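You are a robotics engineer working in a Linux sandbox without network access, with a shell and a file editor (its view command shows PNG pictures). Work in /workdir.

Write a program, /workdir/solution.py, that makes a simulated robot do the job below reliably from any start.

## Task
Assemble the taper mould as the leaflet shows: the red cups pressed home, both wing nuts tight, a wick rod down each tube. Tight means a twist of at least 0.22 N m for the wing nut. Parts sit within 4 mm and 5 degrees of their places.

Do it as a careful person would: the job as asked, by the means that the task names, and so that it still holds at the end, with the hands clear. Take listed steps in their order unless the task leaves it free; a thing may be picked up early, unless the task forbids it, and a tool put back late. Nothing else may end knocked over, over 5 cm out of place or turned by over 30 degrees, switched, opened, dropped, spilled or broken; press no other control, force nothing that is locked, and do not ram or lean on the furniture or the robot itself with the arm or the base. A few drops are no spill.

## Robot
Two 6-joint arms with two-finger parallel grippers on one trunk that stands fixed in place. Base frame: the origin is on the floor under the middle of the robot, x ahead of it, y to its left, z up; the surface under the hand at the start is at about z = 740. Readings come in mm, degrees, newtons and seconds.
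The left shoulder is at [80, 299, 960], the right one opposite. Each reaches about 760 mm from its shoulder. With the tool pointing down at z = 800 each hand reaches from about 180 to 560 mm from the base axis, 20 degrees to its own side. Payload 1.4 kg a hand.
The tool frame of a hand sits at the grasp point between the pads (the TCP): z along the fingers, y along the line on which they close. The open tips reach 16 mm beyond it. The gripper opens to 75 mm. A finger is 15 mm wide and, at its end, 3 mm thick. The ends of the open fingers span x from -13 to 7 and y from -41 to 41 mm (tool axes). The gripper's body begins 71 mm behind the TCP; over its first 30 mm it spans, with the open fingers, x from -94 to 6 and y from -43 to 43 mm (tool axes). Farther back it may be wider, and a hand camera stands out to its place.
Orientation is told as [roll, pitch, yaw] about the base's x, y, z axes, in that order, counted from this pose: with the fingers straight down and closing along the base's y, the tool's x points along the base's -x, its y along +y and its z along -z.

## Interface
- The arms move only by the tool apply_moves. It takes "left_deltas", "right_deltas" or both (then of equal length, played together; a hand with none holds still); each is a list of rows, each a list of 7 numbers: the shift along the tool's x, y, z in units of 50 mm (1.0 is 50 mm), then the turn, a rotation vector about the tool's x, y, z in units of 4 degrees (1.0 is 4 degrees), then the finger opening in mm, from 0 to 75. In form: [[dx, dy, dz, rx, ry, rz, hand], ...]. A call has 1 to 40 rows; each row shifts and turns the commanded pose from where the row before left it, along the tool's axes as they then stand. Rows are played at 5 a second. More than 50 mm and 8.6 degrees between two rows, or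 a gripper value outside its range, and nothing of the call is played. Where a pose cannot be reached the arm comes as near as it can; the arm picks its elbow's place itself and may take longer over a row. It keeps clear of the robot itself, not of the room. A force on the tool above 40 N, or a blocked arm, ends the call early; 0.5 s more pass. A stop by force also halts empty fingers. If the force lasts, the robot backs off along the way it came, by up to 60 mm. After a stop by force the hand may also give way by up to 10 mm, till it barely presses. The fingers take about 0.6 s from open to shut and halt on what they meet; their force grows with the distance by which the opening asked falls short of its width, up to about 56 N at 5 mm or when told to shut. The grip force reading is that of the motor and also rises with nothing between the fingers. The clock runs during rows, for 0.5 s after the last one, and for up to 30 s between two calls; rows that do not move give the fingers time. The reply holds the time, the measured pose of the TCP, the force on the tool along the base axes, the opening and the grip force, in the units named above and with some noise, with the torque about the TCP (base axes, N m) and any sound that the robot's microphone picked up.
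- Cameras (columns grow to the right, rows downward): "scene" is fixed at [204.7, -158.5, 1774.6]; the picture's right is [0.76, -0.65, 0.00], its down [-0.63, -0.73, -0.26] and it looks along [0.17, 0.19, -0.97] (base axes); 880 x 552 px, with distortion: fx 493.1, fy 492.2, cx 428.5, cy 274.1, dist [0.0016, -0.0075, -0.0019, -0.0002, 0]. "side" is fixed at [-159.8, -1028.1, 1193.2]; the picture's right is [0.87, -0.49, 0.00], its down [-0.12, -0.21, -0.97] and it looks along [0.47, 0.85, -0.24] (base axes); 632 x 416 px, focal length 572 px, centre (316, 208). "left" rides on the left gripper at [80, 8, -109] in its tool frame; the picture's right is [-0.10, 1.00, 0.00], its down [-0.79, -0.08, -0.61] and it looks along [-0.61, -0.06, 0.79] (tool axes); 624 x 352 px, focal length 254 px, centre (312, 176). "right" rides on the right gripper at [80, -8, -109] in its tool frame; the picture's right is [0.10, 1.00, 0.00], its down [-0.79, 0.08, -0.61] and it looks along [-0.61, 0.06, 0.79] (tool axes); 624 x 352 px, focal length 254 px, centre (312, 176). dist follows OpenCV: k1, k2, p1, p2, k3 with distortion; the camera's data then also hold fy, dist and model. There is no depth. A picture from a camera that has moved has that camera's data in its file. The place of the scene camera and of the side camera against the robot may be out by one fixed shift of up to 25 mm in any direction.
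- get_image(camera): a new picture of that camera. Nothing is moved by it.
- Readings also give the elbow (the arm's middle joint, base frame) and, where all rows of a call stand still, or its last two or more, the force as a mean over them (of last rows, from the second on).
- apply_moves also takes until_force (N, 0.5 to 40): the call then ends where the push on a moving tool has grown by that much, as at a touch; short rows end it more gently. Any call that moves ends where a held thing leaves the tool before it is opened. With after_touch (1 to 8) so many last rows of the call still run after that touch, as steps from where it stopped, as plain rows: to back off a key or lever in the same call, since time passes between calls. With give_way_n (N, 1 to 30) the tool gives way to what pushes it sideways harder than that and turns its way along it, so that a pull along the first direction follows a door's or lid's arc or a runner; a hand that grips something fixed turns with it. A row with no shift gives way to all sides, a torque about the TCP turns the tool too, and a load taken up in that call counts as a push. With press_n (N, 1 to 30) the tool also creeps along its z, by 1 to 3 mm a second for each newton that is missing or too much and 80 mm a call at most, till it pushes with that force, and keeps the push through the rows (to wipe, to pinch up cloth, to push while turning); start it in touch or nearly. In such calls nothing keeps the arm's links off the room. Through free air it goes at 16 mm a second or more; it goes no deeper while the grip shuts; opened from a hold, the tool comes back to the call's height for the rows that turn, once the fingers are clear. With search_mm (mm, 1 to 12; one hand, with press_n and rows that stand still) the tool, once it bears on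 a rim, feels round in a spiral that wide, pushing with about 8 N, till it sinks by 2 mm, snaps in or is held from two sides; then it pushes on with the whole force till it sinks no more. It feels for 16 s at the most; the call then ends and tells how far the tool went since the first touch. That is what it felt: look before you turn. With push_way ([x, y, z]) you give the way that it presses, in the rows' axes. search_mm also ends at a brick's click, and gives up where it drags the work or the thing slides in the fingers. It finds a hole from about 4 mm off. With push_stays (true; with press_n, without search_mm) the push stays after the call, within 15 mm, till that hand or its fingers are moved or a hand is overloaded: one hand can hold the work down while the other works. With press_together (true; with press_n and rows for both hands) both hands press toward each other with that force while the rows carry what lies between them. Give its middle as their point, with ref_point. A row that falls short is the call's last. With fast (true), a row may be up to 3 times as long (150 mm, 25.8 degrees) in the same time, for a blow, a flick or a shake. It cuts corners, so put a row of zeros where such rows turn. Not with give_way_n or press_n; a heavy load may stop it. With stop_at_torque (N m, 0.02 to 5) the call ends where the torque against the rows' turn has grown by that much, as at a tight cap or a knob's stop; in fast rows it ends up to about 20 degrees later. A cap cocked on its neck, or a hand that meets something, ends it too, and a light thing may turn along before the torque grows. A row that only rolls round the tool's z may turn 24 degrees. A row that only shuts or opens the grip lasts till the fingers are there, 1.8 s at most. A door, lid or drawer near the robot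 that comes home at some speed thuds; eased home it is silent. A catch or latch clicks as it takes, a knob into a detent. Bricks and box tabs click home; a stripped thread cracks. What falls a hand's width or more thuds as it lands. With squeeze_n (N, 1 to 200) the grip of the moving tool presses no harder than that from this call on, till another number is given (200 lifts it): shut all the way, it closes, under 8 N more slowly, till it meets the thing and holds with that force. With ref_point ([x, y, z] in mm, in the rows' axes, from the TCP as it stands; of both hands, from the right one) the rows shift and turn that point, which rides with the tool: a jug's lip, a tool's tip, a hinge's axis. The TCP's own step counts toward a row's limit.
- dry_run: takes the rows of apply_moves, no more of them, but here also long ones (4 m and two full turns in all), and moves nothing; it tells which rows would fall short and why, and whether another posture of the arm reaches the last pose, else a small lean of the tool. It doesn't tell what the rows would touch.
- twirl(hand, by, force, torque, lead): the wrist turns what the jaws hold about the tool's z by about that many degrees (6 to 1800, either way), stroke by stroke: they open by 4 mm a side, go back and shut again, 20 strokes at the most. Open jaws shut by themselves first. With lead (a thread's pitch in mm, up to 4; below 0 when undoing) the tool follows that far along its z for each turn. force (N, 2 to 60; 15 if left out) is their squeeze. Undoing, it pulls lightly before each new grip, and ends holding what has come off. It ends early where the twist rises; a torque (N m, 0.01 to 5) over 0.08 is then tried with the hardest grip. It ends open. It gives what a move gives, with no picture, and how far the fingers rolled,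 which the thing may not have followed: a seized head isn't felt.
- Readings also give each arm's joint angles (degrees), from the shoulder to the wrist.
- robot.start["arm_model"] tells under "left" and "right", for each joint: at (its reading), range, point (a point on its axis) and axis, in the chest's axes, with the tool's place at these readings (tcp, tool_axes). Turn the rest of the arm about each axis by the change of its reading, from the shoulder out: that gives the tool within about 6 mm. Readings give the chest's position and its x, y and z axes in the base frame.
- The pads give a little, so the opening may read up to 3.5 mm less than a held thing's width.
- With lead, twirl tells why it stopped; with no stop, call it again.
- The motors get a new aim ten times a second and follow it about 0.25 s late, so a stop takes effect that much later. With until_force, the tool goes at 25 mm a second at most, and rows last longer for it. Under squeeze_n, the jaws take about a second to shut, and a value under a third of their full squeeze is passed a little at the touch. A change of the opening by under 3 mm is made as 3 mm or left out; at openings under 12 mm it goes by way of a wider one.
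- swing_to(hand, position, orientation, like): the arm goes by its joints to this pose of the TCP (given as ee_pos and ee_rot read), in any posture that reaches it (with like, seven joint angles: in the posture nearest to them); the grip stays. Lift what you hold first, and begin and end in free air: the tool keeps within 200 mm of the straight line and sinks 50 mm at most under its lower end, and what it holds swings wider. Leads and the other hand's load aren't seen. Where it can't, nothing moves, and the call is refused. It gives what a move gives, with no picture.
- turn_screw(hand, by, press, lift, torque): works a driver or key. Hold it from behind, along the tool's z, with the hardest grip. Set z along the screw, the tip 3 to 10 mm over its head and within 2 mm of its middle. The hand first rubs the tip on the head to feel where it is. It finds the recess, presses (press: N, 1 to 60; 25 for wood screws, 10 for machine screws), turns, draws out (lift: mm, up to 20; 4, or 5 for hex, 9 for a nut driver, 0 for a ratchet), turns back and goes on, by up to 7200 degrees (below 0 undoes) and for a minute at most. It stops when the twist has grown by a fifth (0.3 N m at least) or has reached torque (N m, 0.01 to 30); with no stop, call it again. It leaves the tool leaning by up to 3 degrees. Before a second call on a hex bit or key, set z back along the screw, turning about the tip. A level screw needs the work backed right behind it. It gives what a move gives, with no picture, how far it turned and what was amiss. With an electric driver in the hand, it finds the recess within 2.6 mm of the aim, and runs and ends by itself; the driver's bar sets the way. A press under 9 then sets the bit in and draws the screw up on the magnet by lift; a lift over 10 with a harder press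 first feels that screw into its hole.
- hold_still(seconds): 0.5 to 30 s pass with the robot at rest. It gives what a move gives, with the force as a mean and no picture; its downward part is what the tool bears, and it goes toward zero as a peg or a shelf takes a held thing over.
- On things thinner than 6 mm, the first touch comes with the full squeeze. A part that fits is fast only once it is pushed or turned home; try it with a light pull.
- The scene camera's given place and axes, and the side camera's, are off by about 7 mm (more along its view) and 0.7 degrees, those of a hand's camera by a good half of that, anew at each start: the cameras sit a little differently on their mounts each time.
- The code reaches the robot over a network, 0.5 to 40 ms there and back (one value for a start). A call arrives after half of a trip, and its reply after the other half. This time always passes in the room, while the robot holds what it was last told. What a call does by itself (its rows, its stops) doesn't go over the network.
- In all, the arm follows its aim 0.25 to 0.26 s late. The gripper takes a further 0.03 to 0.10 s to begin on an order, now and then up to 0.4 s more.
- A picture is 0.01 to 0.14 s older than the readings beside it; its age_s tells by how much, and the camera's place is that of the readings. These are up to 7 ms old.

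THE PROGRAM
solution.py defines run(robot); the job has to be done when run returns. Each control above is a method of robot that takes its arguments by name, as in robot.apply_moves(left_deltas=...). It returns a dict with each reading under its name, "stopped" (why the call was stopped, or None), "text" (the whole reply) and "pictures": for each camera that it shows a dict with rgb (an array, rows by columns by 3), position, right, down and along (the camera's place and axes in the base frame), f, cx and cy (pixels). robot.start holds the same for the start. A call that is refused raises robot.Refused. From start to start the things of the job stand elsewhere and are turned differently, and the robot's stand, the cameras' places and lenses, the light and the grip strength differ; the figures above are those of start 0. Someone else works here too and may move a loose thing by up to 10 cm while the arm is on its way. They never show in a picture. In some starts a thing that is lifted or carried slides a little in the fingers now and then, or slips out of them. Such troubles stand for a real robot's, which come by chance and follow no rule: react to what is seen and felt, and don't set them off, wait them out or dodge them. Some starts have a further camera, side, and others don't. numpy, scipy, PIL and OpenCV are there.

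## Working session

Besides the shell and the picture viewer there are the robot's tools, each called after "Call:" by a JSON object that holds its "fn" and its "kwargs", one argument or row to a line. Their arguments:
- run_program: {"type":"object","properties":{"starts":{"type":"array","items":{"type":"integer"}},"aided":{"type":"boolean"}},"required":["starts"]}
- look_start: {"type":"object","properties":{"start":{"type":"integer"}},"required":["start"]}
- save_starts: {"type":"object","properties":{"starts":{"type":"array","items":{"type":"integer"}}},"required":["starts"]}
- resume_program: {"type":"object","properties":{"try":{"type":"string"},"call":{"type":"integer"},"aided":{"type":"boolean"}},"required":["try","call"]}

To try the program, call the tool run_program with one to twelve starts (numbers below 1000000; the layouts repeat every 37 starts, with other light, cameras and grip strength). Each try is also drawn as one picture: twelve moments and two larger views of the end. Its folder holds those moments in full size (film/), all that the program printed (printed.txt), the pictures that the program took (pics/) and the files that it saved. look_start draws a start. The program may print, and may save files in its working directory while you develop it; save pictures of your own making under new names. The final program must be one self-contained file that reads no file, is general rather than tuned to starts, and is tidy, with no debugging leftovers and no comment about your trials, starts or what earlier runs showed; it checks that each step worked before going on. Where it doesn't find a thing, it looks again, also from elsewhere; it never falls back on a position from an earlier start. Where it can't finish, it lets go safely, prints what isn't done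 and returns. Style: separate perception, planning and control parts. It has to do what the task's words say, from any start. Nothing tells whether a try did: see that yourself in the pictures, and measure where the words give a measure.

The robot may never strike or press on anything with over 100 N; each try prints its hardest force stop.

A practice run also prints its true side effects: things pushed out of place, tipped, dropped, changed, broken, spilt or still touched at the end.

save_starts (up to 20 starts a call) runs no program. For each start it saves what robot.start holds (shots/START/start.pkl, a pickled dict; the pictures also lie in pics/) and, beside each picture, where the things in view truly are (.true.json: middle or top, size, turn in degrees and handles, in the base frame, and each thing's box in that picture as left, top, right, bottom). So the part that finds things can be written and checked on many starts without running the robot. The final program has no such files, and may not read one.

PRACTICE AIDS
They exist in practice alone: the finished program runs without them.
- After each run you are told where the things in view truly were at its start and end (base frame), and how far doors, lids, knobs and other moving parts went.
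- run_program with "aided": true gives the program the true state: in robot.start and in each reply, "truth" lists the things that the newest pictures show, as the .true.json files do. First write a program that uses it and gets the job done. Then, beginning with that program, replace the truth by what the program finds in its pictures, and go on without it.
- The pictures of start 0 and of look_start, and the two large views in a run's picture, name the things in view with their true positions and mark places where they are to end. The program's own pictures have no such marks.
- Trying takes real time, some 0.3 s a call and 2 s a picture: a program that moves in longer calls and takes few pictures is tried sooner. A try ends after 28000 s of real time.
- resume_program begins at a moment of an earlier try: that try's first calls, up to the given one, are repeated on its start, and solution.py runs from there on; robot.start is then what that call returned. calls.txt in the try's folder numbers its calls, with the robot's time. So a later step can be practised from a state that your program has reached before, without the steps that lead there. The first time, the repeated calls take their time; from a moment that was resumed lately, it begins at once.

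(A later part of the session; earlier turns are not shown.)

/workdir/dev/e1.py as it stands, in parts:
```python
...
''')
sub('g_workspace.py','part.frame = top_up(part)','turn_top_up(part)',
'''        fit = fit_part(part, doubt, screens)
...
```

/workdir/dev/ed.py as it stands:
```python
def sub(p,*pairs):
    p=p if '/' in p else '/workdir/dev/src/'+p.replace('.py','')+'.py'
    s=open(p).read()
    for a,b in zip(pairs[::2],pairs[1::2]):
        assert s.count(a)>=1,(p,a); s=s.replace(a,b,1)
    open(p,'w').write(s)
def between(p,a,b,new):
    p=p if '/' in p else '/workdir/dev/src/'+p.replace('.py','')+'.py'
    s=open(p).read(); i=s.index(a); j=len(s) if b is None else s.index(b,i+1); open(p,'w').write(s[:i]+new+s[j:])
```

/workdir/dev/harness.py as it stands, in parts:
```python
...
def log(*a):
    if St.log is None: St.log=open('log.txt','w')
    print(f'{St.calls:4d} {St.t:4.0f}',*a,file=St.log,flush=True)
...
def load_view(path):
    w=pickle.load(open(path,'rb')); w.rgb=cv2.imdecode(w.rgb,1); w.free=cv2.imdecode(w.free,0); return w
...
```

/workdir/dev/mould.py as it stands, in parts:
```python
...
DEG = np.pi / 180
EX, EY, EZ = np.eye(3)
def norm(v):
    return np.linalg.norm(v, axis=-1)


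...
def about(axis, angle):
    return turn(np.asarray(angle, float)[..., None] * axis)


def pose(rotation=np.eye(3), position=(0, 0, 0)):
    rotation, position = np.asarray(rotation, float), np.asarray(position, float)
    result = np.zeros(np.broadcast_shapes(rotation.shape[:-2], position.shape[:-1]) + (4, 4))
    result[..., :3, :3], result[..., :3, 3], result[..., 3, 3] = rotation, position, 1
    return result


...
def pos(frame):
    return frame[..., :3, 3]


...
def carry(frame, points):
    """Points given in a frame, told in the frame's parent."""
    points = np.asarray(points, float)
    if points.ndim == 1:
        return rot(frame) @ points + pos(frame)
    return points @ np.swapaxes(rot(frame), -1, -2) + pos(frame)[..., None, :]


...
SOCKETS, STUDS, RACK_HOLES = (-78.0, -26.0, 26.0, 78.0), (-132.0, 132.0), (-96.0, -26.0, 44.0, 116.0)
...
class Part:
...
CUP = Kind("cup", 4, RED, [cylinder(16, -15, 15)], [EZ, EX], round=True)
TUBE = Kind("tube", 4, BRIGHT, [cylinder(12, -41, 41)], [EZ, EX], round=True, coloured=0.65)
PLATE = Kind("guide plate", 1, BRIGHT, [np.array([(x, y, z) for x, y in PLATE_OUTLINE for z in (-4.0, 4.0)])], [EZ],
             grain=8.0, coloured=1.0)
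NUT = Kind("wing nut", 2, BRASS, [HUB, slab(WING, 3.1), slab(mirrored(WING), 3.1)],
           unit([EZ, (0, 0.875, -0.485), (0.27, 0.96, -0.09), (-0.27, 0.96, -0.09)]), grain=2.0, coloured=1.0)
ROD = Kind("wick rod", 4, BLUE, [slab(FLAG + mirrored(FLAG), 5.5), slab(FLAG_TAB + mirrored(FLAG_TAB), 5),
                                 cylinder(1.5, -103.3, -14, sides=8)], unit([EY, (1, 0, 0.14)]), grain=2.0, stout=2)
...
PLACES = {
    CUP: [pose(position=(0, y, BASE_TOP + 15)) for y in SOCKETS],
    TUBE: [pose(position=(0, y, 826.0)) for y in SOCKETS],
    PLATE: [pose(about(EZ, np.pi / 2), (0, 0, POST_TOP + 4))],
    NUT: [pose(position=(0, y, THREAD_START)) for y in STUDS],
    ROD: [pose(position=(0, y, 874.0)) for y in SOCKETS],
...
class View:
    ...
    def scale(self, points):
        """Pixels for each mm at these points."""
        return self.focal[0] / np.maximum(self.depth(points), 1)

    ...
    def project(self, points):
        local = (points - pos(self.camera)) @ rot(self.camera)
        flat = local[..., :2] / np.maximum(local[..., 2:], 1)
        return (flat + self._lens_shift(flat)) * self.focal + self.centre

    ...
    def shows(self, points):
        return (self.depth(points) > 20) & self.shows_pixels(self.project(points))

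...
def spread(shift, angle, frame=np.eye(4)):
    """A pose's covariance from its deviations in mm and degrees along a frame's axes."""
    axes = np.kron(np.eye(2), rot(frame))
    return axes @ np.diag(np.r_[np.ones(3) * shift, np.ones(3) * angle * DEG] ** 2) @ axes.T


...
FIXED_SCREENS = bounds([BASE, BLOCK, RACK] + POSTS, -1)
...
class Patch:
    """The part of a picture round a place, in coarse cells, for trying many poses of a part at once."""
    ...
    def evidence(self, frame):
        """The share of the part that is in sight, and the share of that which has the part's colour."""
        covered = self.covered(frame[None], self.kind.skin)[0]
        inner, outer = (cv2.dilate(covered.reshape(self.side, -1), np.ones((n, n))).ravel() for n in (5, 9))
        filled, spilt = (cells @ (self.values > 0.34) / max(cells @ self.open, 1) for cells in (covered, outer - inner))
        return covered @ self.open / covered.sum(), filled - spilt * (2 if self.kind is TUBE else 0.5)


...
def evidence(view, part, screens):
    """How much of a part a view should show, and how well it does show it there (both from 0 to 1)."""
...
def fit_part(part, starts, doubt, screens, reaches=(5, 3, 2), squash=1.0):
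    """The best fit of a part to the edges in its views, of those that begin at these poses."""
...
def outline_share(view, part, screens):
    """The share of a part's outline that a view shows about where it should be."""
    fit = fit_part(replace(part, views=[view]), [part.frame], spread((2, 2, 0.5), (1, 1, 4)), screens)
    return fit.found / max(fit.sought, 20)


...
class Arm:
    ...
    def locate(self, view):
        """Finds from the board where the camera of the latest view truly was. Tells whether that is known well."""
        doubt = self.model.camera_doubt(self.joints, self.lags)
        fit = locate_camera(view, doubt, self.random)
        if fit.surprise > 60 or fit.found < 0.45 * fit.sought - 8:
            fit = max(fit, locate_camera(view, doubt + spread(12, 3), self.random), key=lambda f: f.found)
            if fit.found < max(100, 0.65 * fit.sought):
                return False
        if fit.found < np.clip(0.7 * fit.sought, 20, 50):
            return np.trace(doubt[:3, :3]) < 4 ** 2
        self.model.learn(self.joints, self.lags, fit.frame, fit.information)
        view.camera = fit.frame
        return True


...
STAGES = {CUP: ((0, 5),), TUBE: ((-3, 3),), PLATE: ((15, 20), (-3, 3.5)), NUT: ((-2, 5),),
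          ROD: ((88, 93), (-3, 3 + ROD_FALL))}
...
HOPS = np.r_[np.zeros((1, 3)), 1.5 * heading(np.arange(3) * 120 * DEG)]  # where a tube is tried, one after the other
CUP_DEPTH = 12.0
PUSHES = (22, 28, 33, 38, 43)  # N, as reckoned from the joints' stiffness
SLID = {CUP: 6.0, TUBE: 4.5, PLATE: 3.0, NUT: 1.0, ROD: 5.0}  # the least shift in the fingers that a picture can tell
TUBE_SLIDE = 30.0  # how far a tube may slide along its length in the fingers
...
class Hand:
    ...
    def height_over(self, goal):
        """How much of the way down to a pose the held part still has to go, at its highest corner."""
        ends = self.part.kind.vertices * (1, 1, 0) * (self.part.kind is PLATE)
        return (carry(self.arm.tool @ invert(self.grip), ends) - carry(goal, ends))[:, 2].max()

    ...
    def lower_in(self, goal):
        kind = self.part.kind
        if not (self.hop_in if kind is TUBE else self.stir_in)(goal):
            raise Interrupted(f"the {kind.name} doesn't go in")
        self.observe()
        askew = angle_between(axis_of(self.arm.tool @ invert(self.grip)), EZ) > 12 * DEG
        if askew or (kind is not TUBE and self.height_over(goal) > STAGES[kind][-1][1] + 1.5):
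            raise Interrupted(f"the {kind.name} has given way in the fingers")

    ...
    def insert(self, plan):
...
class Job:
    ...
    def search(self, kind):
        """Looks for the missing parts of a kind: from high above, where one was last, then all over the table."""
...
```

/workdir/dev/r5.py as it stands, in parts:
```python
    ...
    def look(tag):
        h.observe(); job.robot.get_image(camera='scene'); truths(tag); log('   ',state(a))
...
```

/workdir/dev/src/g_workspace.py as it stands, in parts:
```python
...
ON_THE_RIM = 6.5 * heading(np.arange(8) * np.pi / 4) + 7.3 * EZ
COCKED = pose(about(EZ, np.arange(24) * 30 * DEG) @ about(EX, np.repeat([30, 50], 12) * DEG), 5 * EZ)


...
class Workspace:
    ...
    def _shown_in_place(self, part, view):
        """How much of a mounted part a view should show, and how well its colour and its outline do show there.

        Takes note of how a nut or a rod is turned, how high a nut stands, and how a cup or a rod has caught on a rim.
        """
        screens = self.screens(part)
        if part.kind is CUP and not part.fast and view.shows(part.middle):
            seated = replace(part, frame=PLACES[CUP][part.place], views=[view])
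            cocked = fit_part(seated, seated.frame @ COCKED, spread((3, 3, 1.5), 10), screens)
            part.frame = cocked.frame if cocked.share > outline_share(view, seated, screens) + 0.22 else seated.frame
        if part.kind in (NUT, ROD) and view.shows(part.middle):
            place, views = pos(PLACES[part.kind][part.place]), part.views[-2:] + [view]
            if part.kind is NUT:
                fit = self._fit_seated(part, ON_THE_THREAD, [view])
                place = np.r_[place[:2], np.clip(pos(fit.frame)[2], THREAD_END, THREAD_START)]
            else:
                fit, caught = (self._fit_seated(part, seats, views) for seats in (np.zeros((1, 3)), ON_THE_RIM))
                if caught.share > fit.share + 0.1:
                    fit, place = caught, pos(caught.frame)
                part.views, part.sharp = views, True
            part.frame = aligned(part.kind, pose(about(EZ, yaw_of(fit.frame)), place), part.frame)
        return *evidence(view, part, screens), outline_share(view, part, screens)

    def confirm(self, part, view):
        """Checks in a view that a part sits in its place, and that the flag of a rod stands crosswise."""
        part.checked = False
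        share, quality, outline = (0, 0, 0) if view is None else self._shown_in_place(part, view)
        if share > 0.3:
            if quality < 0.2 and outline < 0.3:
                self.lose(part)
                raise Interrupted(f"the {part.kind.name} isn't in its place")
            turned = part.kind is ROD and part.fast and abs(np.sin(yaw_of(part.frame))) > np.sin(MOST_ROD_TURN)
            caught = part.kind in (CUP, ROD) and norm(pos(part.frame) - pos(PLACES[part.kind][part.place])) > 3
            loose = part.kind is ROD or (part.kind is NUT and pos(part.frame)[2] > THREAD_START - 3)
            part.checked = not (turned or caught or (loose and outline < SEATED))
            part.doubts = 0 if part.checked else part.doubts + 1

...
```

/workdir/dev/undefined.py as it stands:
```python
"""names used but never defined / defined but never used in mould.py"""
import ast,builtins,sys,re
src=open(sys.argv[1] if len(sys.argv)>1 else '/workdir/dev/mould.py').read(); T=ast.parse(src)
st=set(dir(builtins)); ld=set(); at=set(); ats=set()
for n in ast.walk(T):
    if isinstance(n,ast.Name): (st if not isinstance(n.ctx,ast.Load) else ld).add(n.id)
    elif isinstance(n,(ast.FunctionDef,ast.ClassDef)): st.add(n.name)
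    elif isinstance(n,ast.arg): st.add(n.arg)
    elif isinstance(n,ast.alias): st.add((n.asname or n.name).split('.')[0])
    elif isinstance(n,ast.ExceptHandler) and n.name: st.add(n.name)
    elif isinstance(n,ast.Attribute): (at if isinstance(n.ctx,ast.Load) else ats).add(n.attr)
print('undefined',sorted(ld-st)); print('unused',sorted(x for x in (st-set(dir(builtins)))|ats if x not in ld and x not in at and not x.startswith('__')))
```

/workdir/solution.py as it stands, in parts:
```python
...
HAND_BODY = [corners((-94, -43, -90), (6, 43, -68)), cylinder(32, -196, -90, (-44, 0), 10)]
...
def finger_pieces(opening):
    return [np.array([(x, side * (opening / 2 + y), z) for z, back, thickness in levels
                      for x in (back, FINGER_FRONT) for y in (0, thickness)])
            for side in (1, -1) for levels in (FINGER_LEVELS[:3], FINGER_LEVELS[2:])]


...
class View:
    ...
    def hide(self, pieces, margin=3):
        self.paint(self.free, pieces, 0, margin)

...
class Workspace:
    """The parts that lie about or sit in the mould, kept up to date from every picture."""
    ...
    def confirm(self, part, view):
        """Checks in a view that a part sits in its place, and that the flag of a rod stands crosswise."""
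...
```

```bash
cd /workdir/dev; python3 - <<'EOF'
from ed import *
sub('g_workspace',"""COCKED = pose(about(EZ, np.arange(24) * 30 * DEG) @ about(EX, np.repeat([30, 50], 12) * DEG), 5 * EZ)
""","""PLATE_TILTS = np.array([-6, -4, -2.5, 2.5, 4, 6]) * DEG
COCKED = {CUP: pose(about(EZ, np.arange(24) * 30 * DEG) @ about(EX, np.repeat([30, 50], 12) * DEG), 5 * EZ),
          PLATE: pose(about(EY, PLATE_TILTS), np.outer(abs(PLATE_TILTS) * STUDS[1], EZ))}
""",
"""        Takes note of how a nut or a rod is turned, how high a nut stands, and how a cup or a rod has caught on a rim.
""","""        Takes note of how a nut or a rod is turned, how high a nut stands, and how a part has caught on its way in.
""",
"""        if part.kind is CUP and not part.fast and view.shows(part.middle):
            seated = replace(part, frame=PLACES[CUP][part.place], views=[view])
            cocked = fit_part(seated, seated.frame @ COCKED, spread((3, 3, 1.5), 10), screens)
""","""        if part.kind in COCKED and not part.fast and view.shows(part.middle):
            seated = replace(part, frame=PLACES[part.kind][part.place], views=[view])
            cocked = fit_part(seated, seated.frame @ COCKED[part.kind], spread((3, 3, 1.5), 10), screens)
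""",
"""            caught = part.kind in (CUP, ROD) and norm(""","""            caught = part.kind is not NUT and norm(""")
sub('n_hand',"""CUP_DEPTH = 12.0
""","""CUP_DEPTH = 12.0
PLATE_FALL = 14.0  # a guide plate that binds on the tubes within this height of its place drops home when it is let go
""",
"""            else:
                return False
        return True
""","""            else:
                return kind is PLATE and self.height_over(goal) < PLATE_FALL
        return True
""",
"""(kind is not TUBE and self.height_over(goal) > STAGES""","""(kind not in (TUBE, PLATE) and self.height_over(goal) > STAGES""")
EOF
grep -n "caught" src/g_workspace.py; grep -v "look[0-9]\|checkpoint\|anchor" /workdir/runs/039_start159/log.txt | awk '$1>=439 && $1<620' | cut -c1-200 | head -120
```

```text
145:        Takes note of how a nut or a rod is turned, how high a nut stands, and how a part has caught on its way in.
158:                fit, caught = (self._fit_seated(part, seats, views) for seats in (np.zeros((1, 3)), ON_THE_RIM))
159:                if caught.share > fit.share + 0.1:
160:                    fit, place = caught, pos(caught.frame)
174:            caught = part.kind is not NUT and norm(pos(part.frame) - pos(PLACES[part.kind][part.place])) > 3
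176:            part.checked = not (turned or caught or (loose and outline < SEATED))
 439 1021   sunk [ 1.  -1.8 11.9] tcp [  1.    0.4 869.9] sl 1 F [0.1 0.7 2.8] M [-2  4  5] w 43.9 g 41
 439 1021 INTERR Trying again: the guide plate doesn't go in.
 441 1024  PUT Nonew cost 11.2 cpu1.9 [-120.   105.   758.1] slant 1
 444 1032 INTERR Trying again: something is in the hand's way.
 446 1035  PUT Nonew cost 11.2 cpu1.8 [-120.   105.   758.1] slant 1
 449 1042 INTERR Trying again: something is in the hand's way.
 451 1046  PUT Nonew cost 11.2 cpu1.7 [-120.   105.   758.1] slant 1
 454 1052 INTERR Trying again: something is in the hand's way.
 456 1056  PUT Nonew cost 11.2 cpu1.9 [-120.   105.   758.1] slant 1
 459 1063 INTERR Trying again: something is in the hand's way.
 461 1066  RIDDANCE cost 1.8 [-120.  105.  760.] slant 0
 464 1073   settled [-0.8  4.2 18. ] tcp [-119.6  111.3  800. ] sl 1 F [-0.8  0.   2.1] M [31 -9 10] w 43.9 g 41
 465 1078   sunk [-0.8  4.5 29.1] tcp [-119.5  111.7  798.6] sl 1 F [-1.2 -0.2 10.6] M [16 -2  2] w 43.9 g 41
 466 1079   let go plate [-120.6  109.7  786.6] tilt 0 err [ 3.4 -2.3 -3.4] ttilt 13 tyaw -121 tcp [-120.4  111.9  800.6] sl 1 F [-0.7 -0.3 -0.4] M [-2  1 -1] w 53.8 g 0
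 471 1093  inspected [  0.  78. 826.]
 471 1093   confirm tube yaw -30 ev 1.00 0.51 0.59 tube [  0.  78. 826.] tilt 0 err [0. 0. 0.] ttilt 0 tyaw -113
 474 1100  inspected [  0. -26. 826.]
 474 1100   confirm tube yaw -45 ev 0.73 0.75 0.72 tube [  0. -26. 826.] tilt 0 err [0. 0. 0.] ttilt 0 tyaw 102
 477 1114   LOSE plate [-120.6  109.7  757. ] tilt 0
 477 1114  inspected [  0.  26. 826.]
 477 1114   confirm tube yaw 0 ev 1.00 0.13 0.45 tube [  0.  26. 826.] tilt 0 err [0. 0. 0.] ttilt 0 tyaw -132
 479 1118  inspected [  0. -78. 826.]
 479 1118   confirm tube yaw 0 ev 1.00 -0.03 0.00 tube [  0. -78. 826.] tilt 0
 479 1118   LOSE tube [  0. -78. 826.] tilt 0
 479 1118 INTERR Trying again: the tube isn't in its place.
 481 1121 SEARCH guide plate
 485 1135  inspected [-120.6  109.7  753. ]
 487 1138   LOSE plate [-147.2  226.7  757.1] tilt 0
 487 1138  inspected [-147.2  226.7  757.1]
 490 1151  inspected [-147.2  226.7  757.1]
 492 1155  inspected [-147.2  226.7  757.1]
 492 1155  refit plate [-132.3  232.3  759.9] tilt 10 yaw -131 share 0.39 cpu6.7
 492 1155  searched guide plate missing False
 492 1155 planned cpu0.8 7.9
 493 1168 TAKE right tube [-220.3   57.7  751.9] tilt 90 err [-7.3  4.7 -2.1] ttilt 86 tyaw -158 cost 7.9 slant 45 open 40
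 495 1176   revised tube [-214.6   54.6  752.1] tilt 90 err [-1.6  1.6 -1.9] ttilt 86 tyaw -158
 497 1180   LOSE tube [-214.6   54.6  752.1] tilt 90 err [-1.6  1.6 -1.9] ttilt 86 tyaw -158
 497 1180 INTERR Trying again: the part isn't where it was.
 499 1184 SEARCH tube
 501 1192  searched tube missing False
 501 1192 planned cpu0.8 7.9
 501 1192 TAKE right tube [-211.8   51.1  752.7] tilt 90 err [ 1.2 -1.9 -1.3] ttilt 86 tyaw -158 cost 7.9 slant 45 open 40
 503 1202   revised tube [-213.7   53.6  752.3] tilt 89 err [-0.7  0.6 -1.7] ttilt 86 tyaw -158
 505 1206   LOSE tube [-213.7   53.6  752.3] tilt 89 err [-0.7  0.6 -1.7] ttilt 86 tyaw -158
 505 1206 INTERR Trying again: the part isn't where it was.
 507 1210 SEARCH tube
 510 1218  searched tube missing False
 510 1218 planned cpu0.9 8.0
 510 1218 TAKE right tube [-214.6   54.6  751.9] tilt 90 err [-1.6  1.6 -2.1] ttilt 86 tyaw -158 cost 8.0 slant 45 open 40
 512 1229   revised tube [-214.5   54.6  752.2] tilt 90 err [-1.5  1.6 -1.8] ttilt 86 tyaw -158
 514 1234   LOSE tube [-214.5   54.6  752.2] tilt 90 err [-1.5  1.6 -1.8] ttilt 86 tyaw -158
 514 1234 INTERR Trying again: the part isn't where it was.
 516 1237 SEARCH tube
 518 1245  searched tube missing False
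 518 1245 planned cpu0.8 8.6
 518 1245 TAKE right tube [-214.3   54.3  752.8] tilt 91 err [-1.3  1.3 -1.2] ttilt 86 tyaw -158 cost 8.6 slant 46 open 40
 520 1256   revised tube [-214.1   54.3  753.7] tilt 92 err [-1.1  1.3 -0.3] ttilt 86 tyaw -158
 522 1261   LOSE tube [-214.1   54.3  753.7] tilt 92 err [-1.1  1.3 -0.3] ttilt 86 tyaw -158
 522 1261 INTERR Trying again: the part isn't where it was.
 524 1264 SEARCH tube
 526 1272  searched tube missing False
 526 1272 planned cpu0.8 8.0
 526 1272 TAKE right tube [-211.7   50.7  752.3] tilt 90 err [ 1.3 -2.3 -1.7] ttilt 86 tyaw -158 cost 8.0 slant 45 open 40
 528 1283   revised tube [-213.8   53.9  752.5] tilt 89 err [-0.8  0.9 -1.5] ttilt 86 tyaw -158
 530 1286   LOSE tube [-213.8   53.9  752.5] tilt 89 err [-0.8  0.9 -1.5] ttilt 86 tyaw -158
 530 1286 INTERR Trying again: the part isn't where it was.
 532 1290 SEARCH tube
 534 1298  searched tube missing False
 534 1298 planned cpu0.8 8.9
 534 1298 TAKE right tube [-213.5   53.7  752.6] tilt 89 err [-0.5  0.7 -1.4] ttilt 86 tyaw -158 cost 8.9 slant 46 open 40
 536 1309   revised tube [-212.7   53.3  754.2] tilt 88 err [0.3 0.3 0.2] ttilt 86 tyaw -158
 539 1314   revised tube [-212.7   53.5  754.1] tilt 88 err [0.3 0.5 0.1] ttilt 86 tyaw -158
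 542 1323   settled [ 0.1 -2.  -2. ] tcp [-188.4   27.1  774.7] sl 45 F [-0.4  1.  -0.8] M [2 1 2] w 39.9 g 0
 543 1326   sunk [0.8 0.7 0.7] tcp [-187.7   29.8  760.3] sl 46 F [-0.8  0.5  0.1] M [1 0 0] w 39.9 g 0
 544 1327  took tcp [-187.8   31.   760.4] sl 46 F [-0.4  0.3 -0.5] M [-1  0  1] w 22.7 g 37
 546 1329  PUT 0 cost 4.0 cpu0.0 [  0. -78. 826.] slant 46
 548 1336   LOSE nut [-120.1 -376.1  769.7] tilt 69 err [-2.1  2.9 12.7] ttilt 154 tyaw -76
 553 1346   settled [-3.1 -2.  -2.2] tcp [ -9.  -75.7 875.2] sl 46 F [-0.4 -0.6 -0.6] M [0 3 3] w 22.7 g 37
 558 1355   settled [-1.   1.3 -1.5] tcp [ -8.2 -72.4 879. ] sl 49 F [-1.  -1.  -0.4] M [ 1 -1  0] w 22.7 g 36
 561 1360   settled [-0.4 -0.2  0.1] tcp [ -6.  -71.  880.7] sl 49 F [-0.4 -0.5 -0.4] M [ 1  3 -1] w 22.7 g 37
 562 1362   twisted 0.5 h 6.6 True [-0.6 -1.6]
 563 1365   sunk [ 0.5 -0.1  7.7] tcp [ -7.8 -72.7 867.1] sl 50 F [-1.6 -0.7  2.2] M [-5 12  0] w 22.7 g 36
 563 1365   at h 4.7
 564 1370   twisted 2.0 h -2.6 True [-0.1 -1.4]
 566 1371   let go tube [  0.1 -79.2 823.2] tilt 1 err [ 0.1 -1.2 -2.8] ttilt 180 tyaw -40 tcp [ -8.3 -73.3 859.5] sl 49 F [-0.5  1.   0.1] M [-3 -3 -3] w 34.6 g 0
 568 1373   confirm tube yaw 150 ev 0.86 1.20 0.95 tube [  0. -78. 826.] tilt 0 err [0. 0. 0.] ttilt 180 tyaw -40
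 568 1373 planned cpu0.8 3.6
 569 1382 TAKE left plate [-132.6  232.8  760.9] tilt 11 cost 3.6 slant 11 open 60
 571 1389   revised plate [-132.7  232.6  761. ] tilt 11
 573 1391   revised plate [-132.6  232.7  761. ] tilt 11
 576 1398   settled [ 0.7  0.4 -1.2] tcp [-131.4  236.2  787.5] sl 11 F [ 0.2 -0.2 -0.3] M [-1  1  2] w 59.4 g 0
 577 1401   sunk [-0.4 -0.3  0.3] tcp [-132.4  235.5  769. ] sl 11 F [ 0.6 -0.5  0.4] M [-7 -2  2] w 59.4 g 0
 578 1402  took tcp [-137.6  238.5  767.1] sl 11 F [-0.8  0.9  2.1] M [-5  5  2] w 44.1 g 41
 580 1405  PUT 0 cost 0.8 cpu0.0 [  0.   0. 849.] slant 15
 583 1415 INTERR Trying again: something is in the hand's way.
 585 1418  PUT Nonew cost 19.4 cpu1.8 [-120.    15.   764.2] slant 15
 588 1426 INTERR Trying again: something is in the hand's way.
 590 1430  PUT Nonew cost 19.4 cpu1.9 [-120.    15.   764.2] slant 15
 593 1436   settled [ 0.4 -0.   4.2] tcp [-119.6   16.7  785.2] sl 15 F [-0.7  2.   0.5] M [-6 -3 -1] w 43.9 g 41
 594 1440   sunk [ 0.2 -1.2  1.2] tcp [-119.8   15.5  769.7] sl 15 F [0.3 0.4 1.5] M [14 10  0] w 43.9 g 40
 595 1441   let go plate [-119.8   13.7  762.9] tilt 0 tcp [-119.7   14.8  769.8] sl 15 F [-0.1 -0.3  0.7] M [-1 -1 -1] w 53.8 g 0
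 599 1455  inspected [  0.  78. 826.]
 599 1455   confirm tube yaw -30 ev 1.00 0.94 0.84 tube [  0.  78. 826.] tilt 0 err [0. 0. 0.] ttilt 0 tyaw -113
 601 1459  inspected [  0. -26. 826.]
 601 1459   confirm tube yaw -45 ev 1.00 0.31 0.45 tube [  0. -26. 826.] tilt 0 err [0. 0. 0.] ttilt 0 tyaw 100
 605 1471  inspected [  0.  26. 826.]
 605 1471   confirm tube yaw 0 ev 1.00 0.84 0.78 tube [  0.  26. 826.] tilt 0 err [0. 0. 0.] ttilt 0 tyaw -132
 609 1484  inspected [ -0. -78. 826.]
 609 1484   confirm tube yaw 150 ev 1.00 0.30 0.61 tube [  0. -78. 826.] tilt 0 err [0. 0. 0.] ttilt 180 tyaw -40
 609 1484 planned cpu0.9 3.0
 609 1484 TAKE right plate [-118.9   10.3  757. ] tilt 0 cost 3.0 slant 8 open 60
 611 1488   revised plate [-119.    10.   756.8] tilt 0
 613 1490   revised plate [-119.1   10.   756.7] tilt 0
 615 1494   settled [-0.3  0.2  1.2] tcp [-119.3    8.5  787. ] sl 8 F [-0.3 -1.  -0.2] M [-1  1 -2] w 59.6 g 0
 616 1498   sunk [1.3 1.2 3.1] tcp [-117.8    9.4  769. ] sl 8 F [ 0.6 -0.6  1.4] M [-1  3  0] w 59.6 g 0
 617 1499  took tcp [-118.6    8.9  769. ] sl 8 F [ 0.  -0.2  1.7] M [-2  7  3] w 43.9 g 42
 619 1502  PUT 0 cost 0.8 cpu0.0 [  0.   0. 849.] slant 8
```

```bash
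cd /workdir/dev; grep "look" /workdir/runs/039_start159/log.txt | awk '$1>=494 && $1<=506' | cut -c1-120; cat > t102.py <<'EOF'
import sys,glob,re
sys.path.insert(0,'/workdir/dev')
from harness import *
run='/workdir/runs/039_start159'
ids=[int(re.search(r'look(\d+)',l)[1]) for l in open(run+'/log.txt') if 'look' in l and 494<=int(l.split()[0])<=506 and re.search(r'look(\d+)',l)]
ims=[]
fr=None
for i in ids:
    w=load_view(f'{run}/views/{i:03d}.pkl')
    for k,f,p in w.parts:
        if k is TUBE and p is None: fr=f
    part=Part(TUBE,fr)
    print(i,pos(fr),w.scale(part.middle),evidence(w,part,FIXED_SCREENS),Patch(w,TUBE,part.middle,FIXED_SCREENS).evidence(fr),outline_share(w,part,FIXED_SCREENS))
    im=w.rgb.copy()
    for q in w.project(carry(fr,TUBE.vertices)): cv2.circle(im,tuple(int(x) for x in q),1,(255,0,255),-1)
    ims.append(im)
cv2.imwrite('/workdir/tmp/a.png',np.vstack([np.hstack(ims[:2]),np.hstack(ims[-2:])])[...,::-1])
EOF
OMP_NUM_THREADS=1 python3 t102.py
```

```text
 495 1176   look132 r 38/56 s4 m[ 0. -0.  0.] cpu0.3 n=01124
 497 1180   look133 r 48/70 s0 m[ 0. -0.  0.] cpu0.3 n=00124
 503 1202   look134 r 43/61 s0 m[ 0.  -0.2  0.2] cpu0.3 n=01124
 505 1206   look135 r 47/69 s1 m[ 0. -0.  0.] cpu0.3 n=00124
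132 [-220.3   57.7  751.9] 1.3913110105949318 (np.float64(0.9875), np.float64(0.07360767523447673)) (np.float32(1.0), np.float32(-0.11139238)) 0.46296296296296297
133 [-220.3   57.7  751.9] 1.4164052109091316 (np.float64(1.0), np.float64(0.03751249983906746)) (np.float32(1.0), np.float32(-0.46577537)) 0.4084507042253521
134 [-211.8   51.1  752.7] 1.370880950797816 (np.float32(1.0), np.float32(0.38776356)) (np.float32(1.0), np.float32(0.38776356)) 0.6012658227848101
135 [-211.8   51.1  752.7] 1.4737165500815 (np.float64(1.0), np.float64(-0.16071268916130066)) (np.float32(1.0), np.float32(-0.32919872)) 0.32167832167832167
```

View /workdir/tmp/a.png

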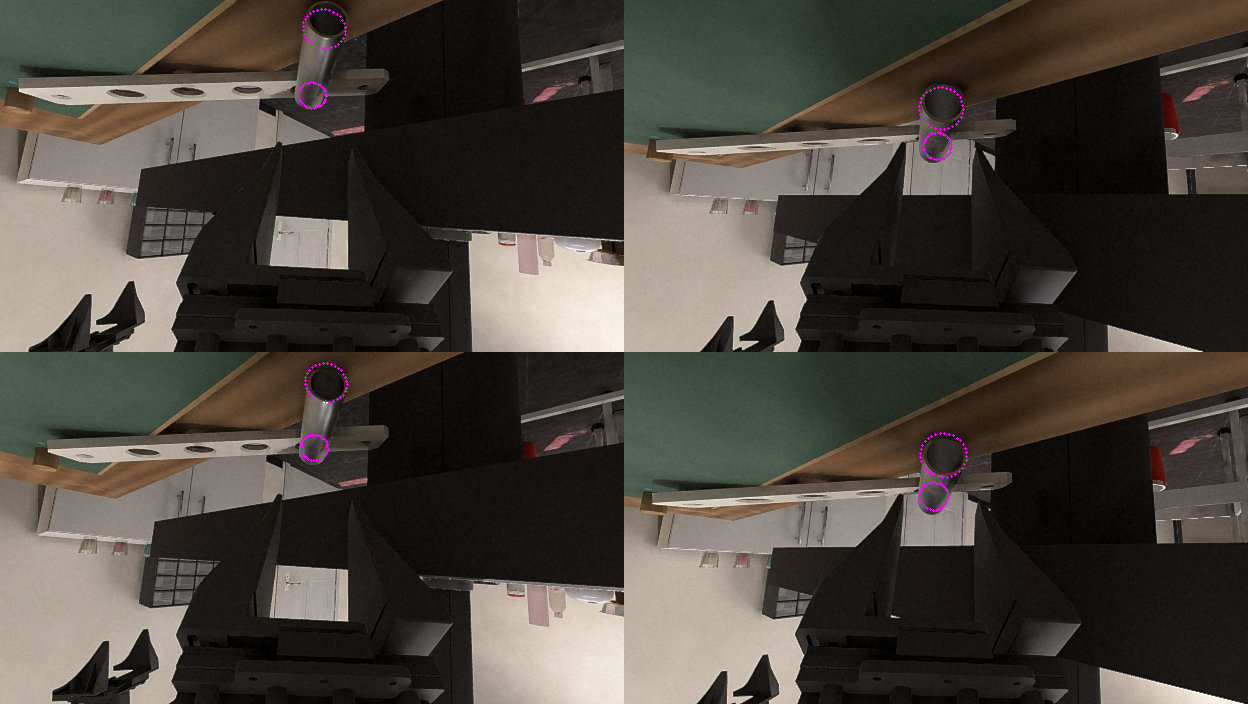

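```bash
cd /workdir/dev; awk 'length>120' src/*.py; python3 build.py final; python3 undefined.py; cp -r src src_041; cp ../solution.py solution_041.py; cd ..; python3 -c "import solution; print('ok')"; cat dev/build.py; cd dev; cat > t103.py <<'EOF'
import sys,glob,re
sys.path.insert(0,'/workdir/dev')
from harness import *
def unmask(w):
    cam=w.camera; w.free=np.ones_like(w.free); w.camera=w.seat; w.hide(finger_pieces(w.width),5); w.hide(HAND_BODY,16); w.camera=cam; return w
for path in ['040_start159/views/000','040_start159/views/003','037_start166/views/091','037_start171/views/104']:
    w=unmask(load_view(f'/workdir/runs/{path}.pkl'))
    W=Workspace(np.eye(4),np.random.default_rng(0)); W.parts=[Part(k,f,place=p) for k,f,p in w.parts if k is not PLATE]
    p=Part(PLATE,PLACES[PLATE][0],place=0); W.parts.append(p); W.confirm(p,w); print(path,p.checked,p.doubts,pos(p.frame))
EOF
python3 t103.py
```

```text
3017 lines
undefined []
unused ['_']
ok
import glob,sys
def source(upto='z'):
    fs=[f for f in sorted(glob.glob('/workdir/dev/src/*.py')) if f.split('/')[-1][0]<=upto]
    return '\n\n\n'.join(open(f).read().strip('\n') for f in fs)+'\n'
if __name__=='__main__':
    s=source(); open('/workdir/dev/mould.py','w').write(s)
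    if 'final' in sys.argv: open('/workdir/solution.py','w').write(s)
    print(s.count('\n'),'lines')
040_start159/views/000 False 1 [  0.3  -1.9 857.8]
040_start159/views/003 True 0 [  0.   0. 849.]
037_start166/views/091 True 0 [  0.   0. 849.]
037_start171/views/104 True 0 [  0.   0. 849.]
```

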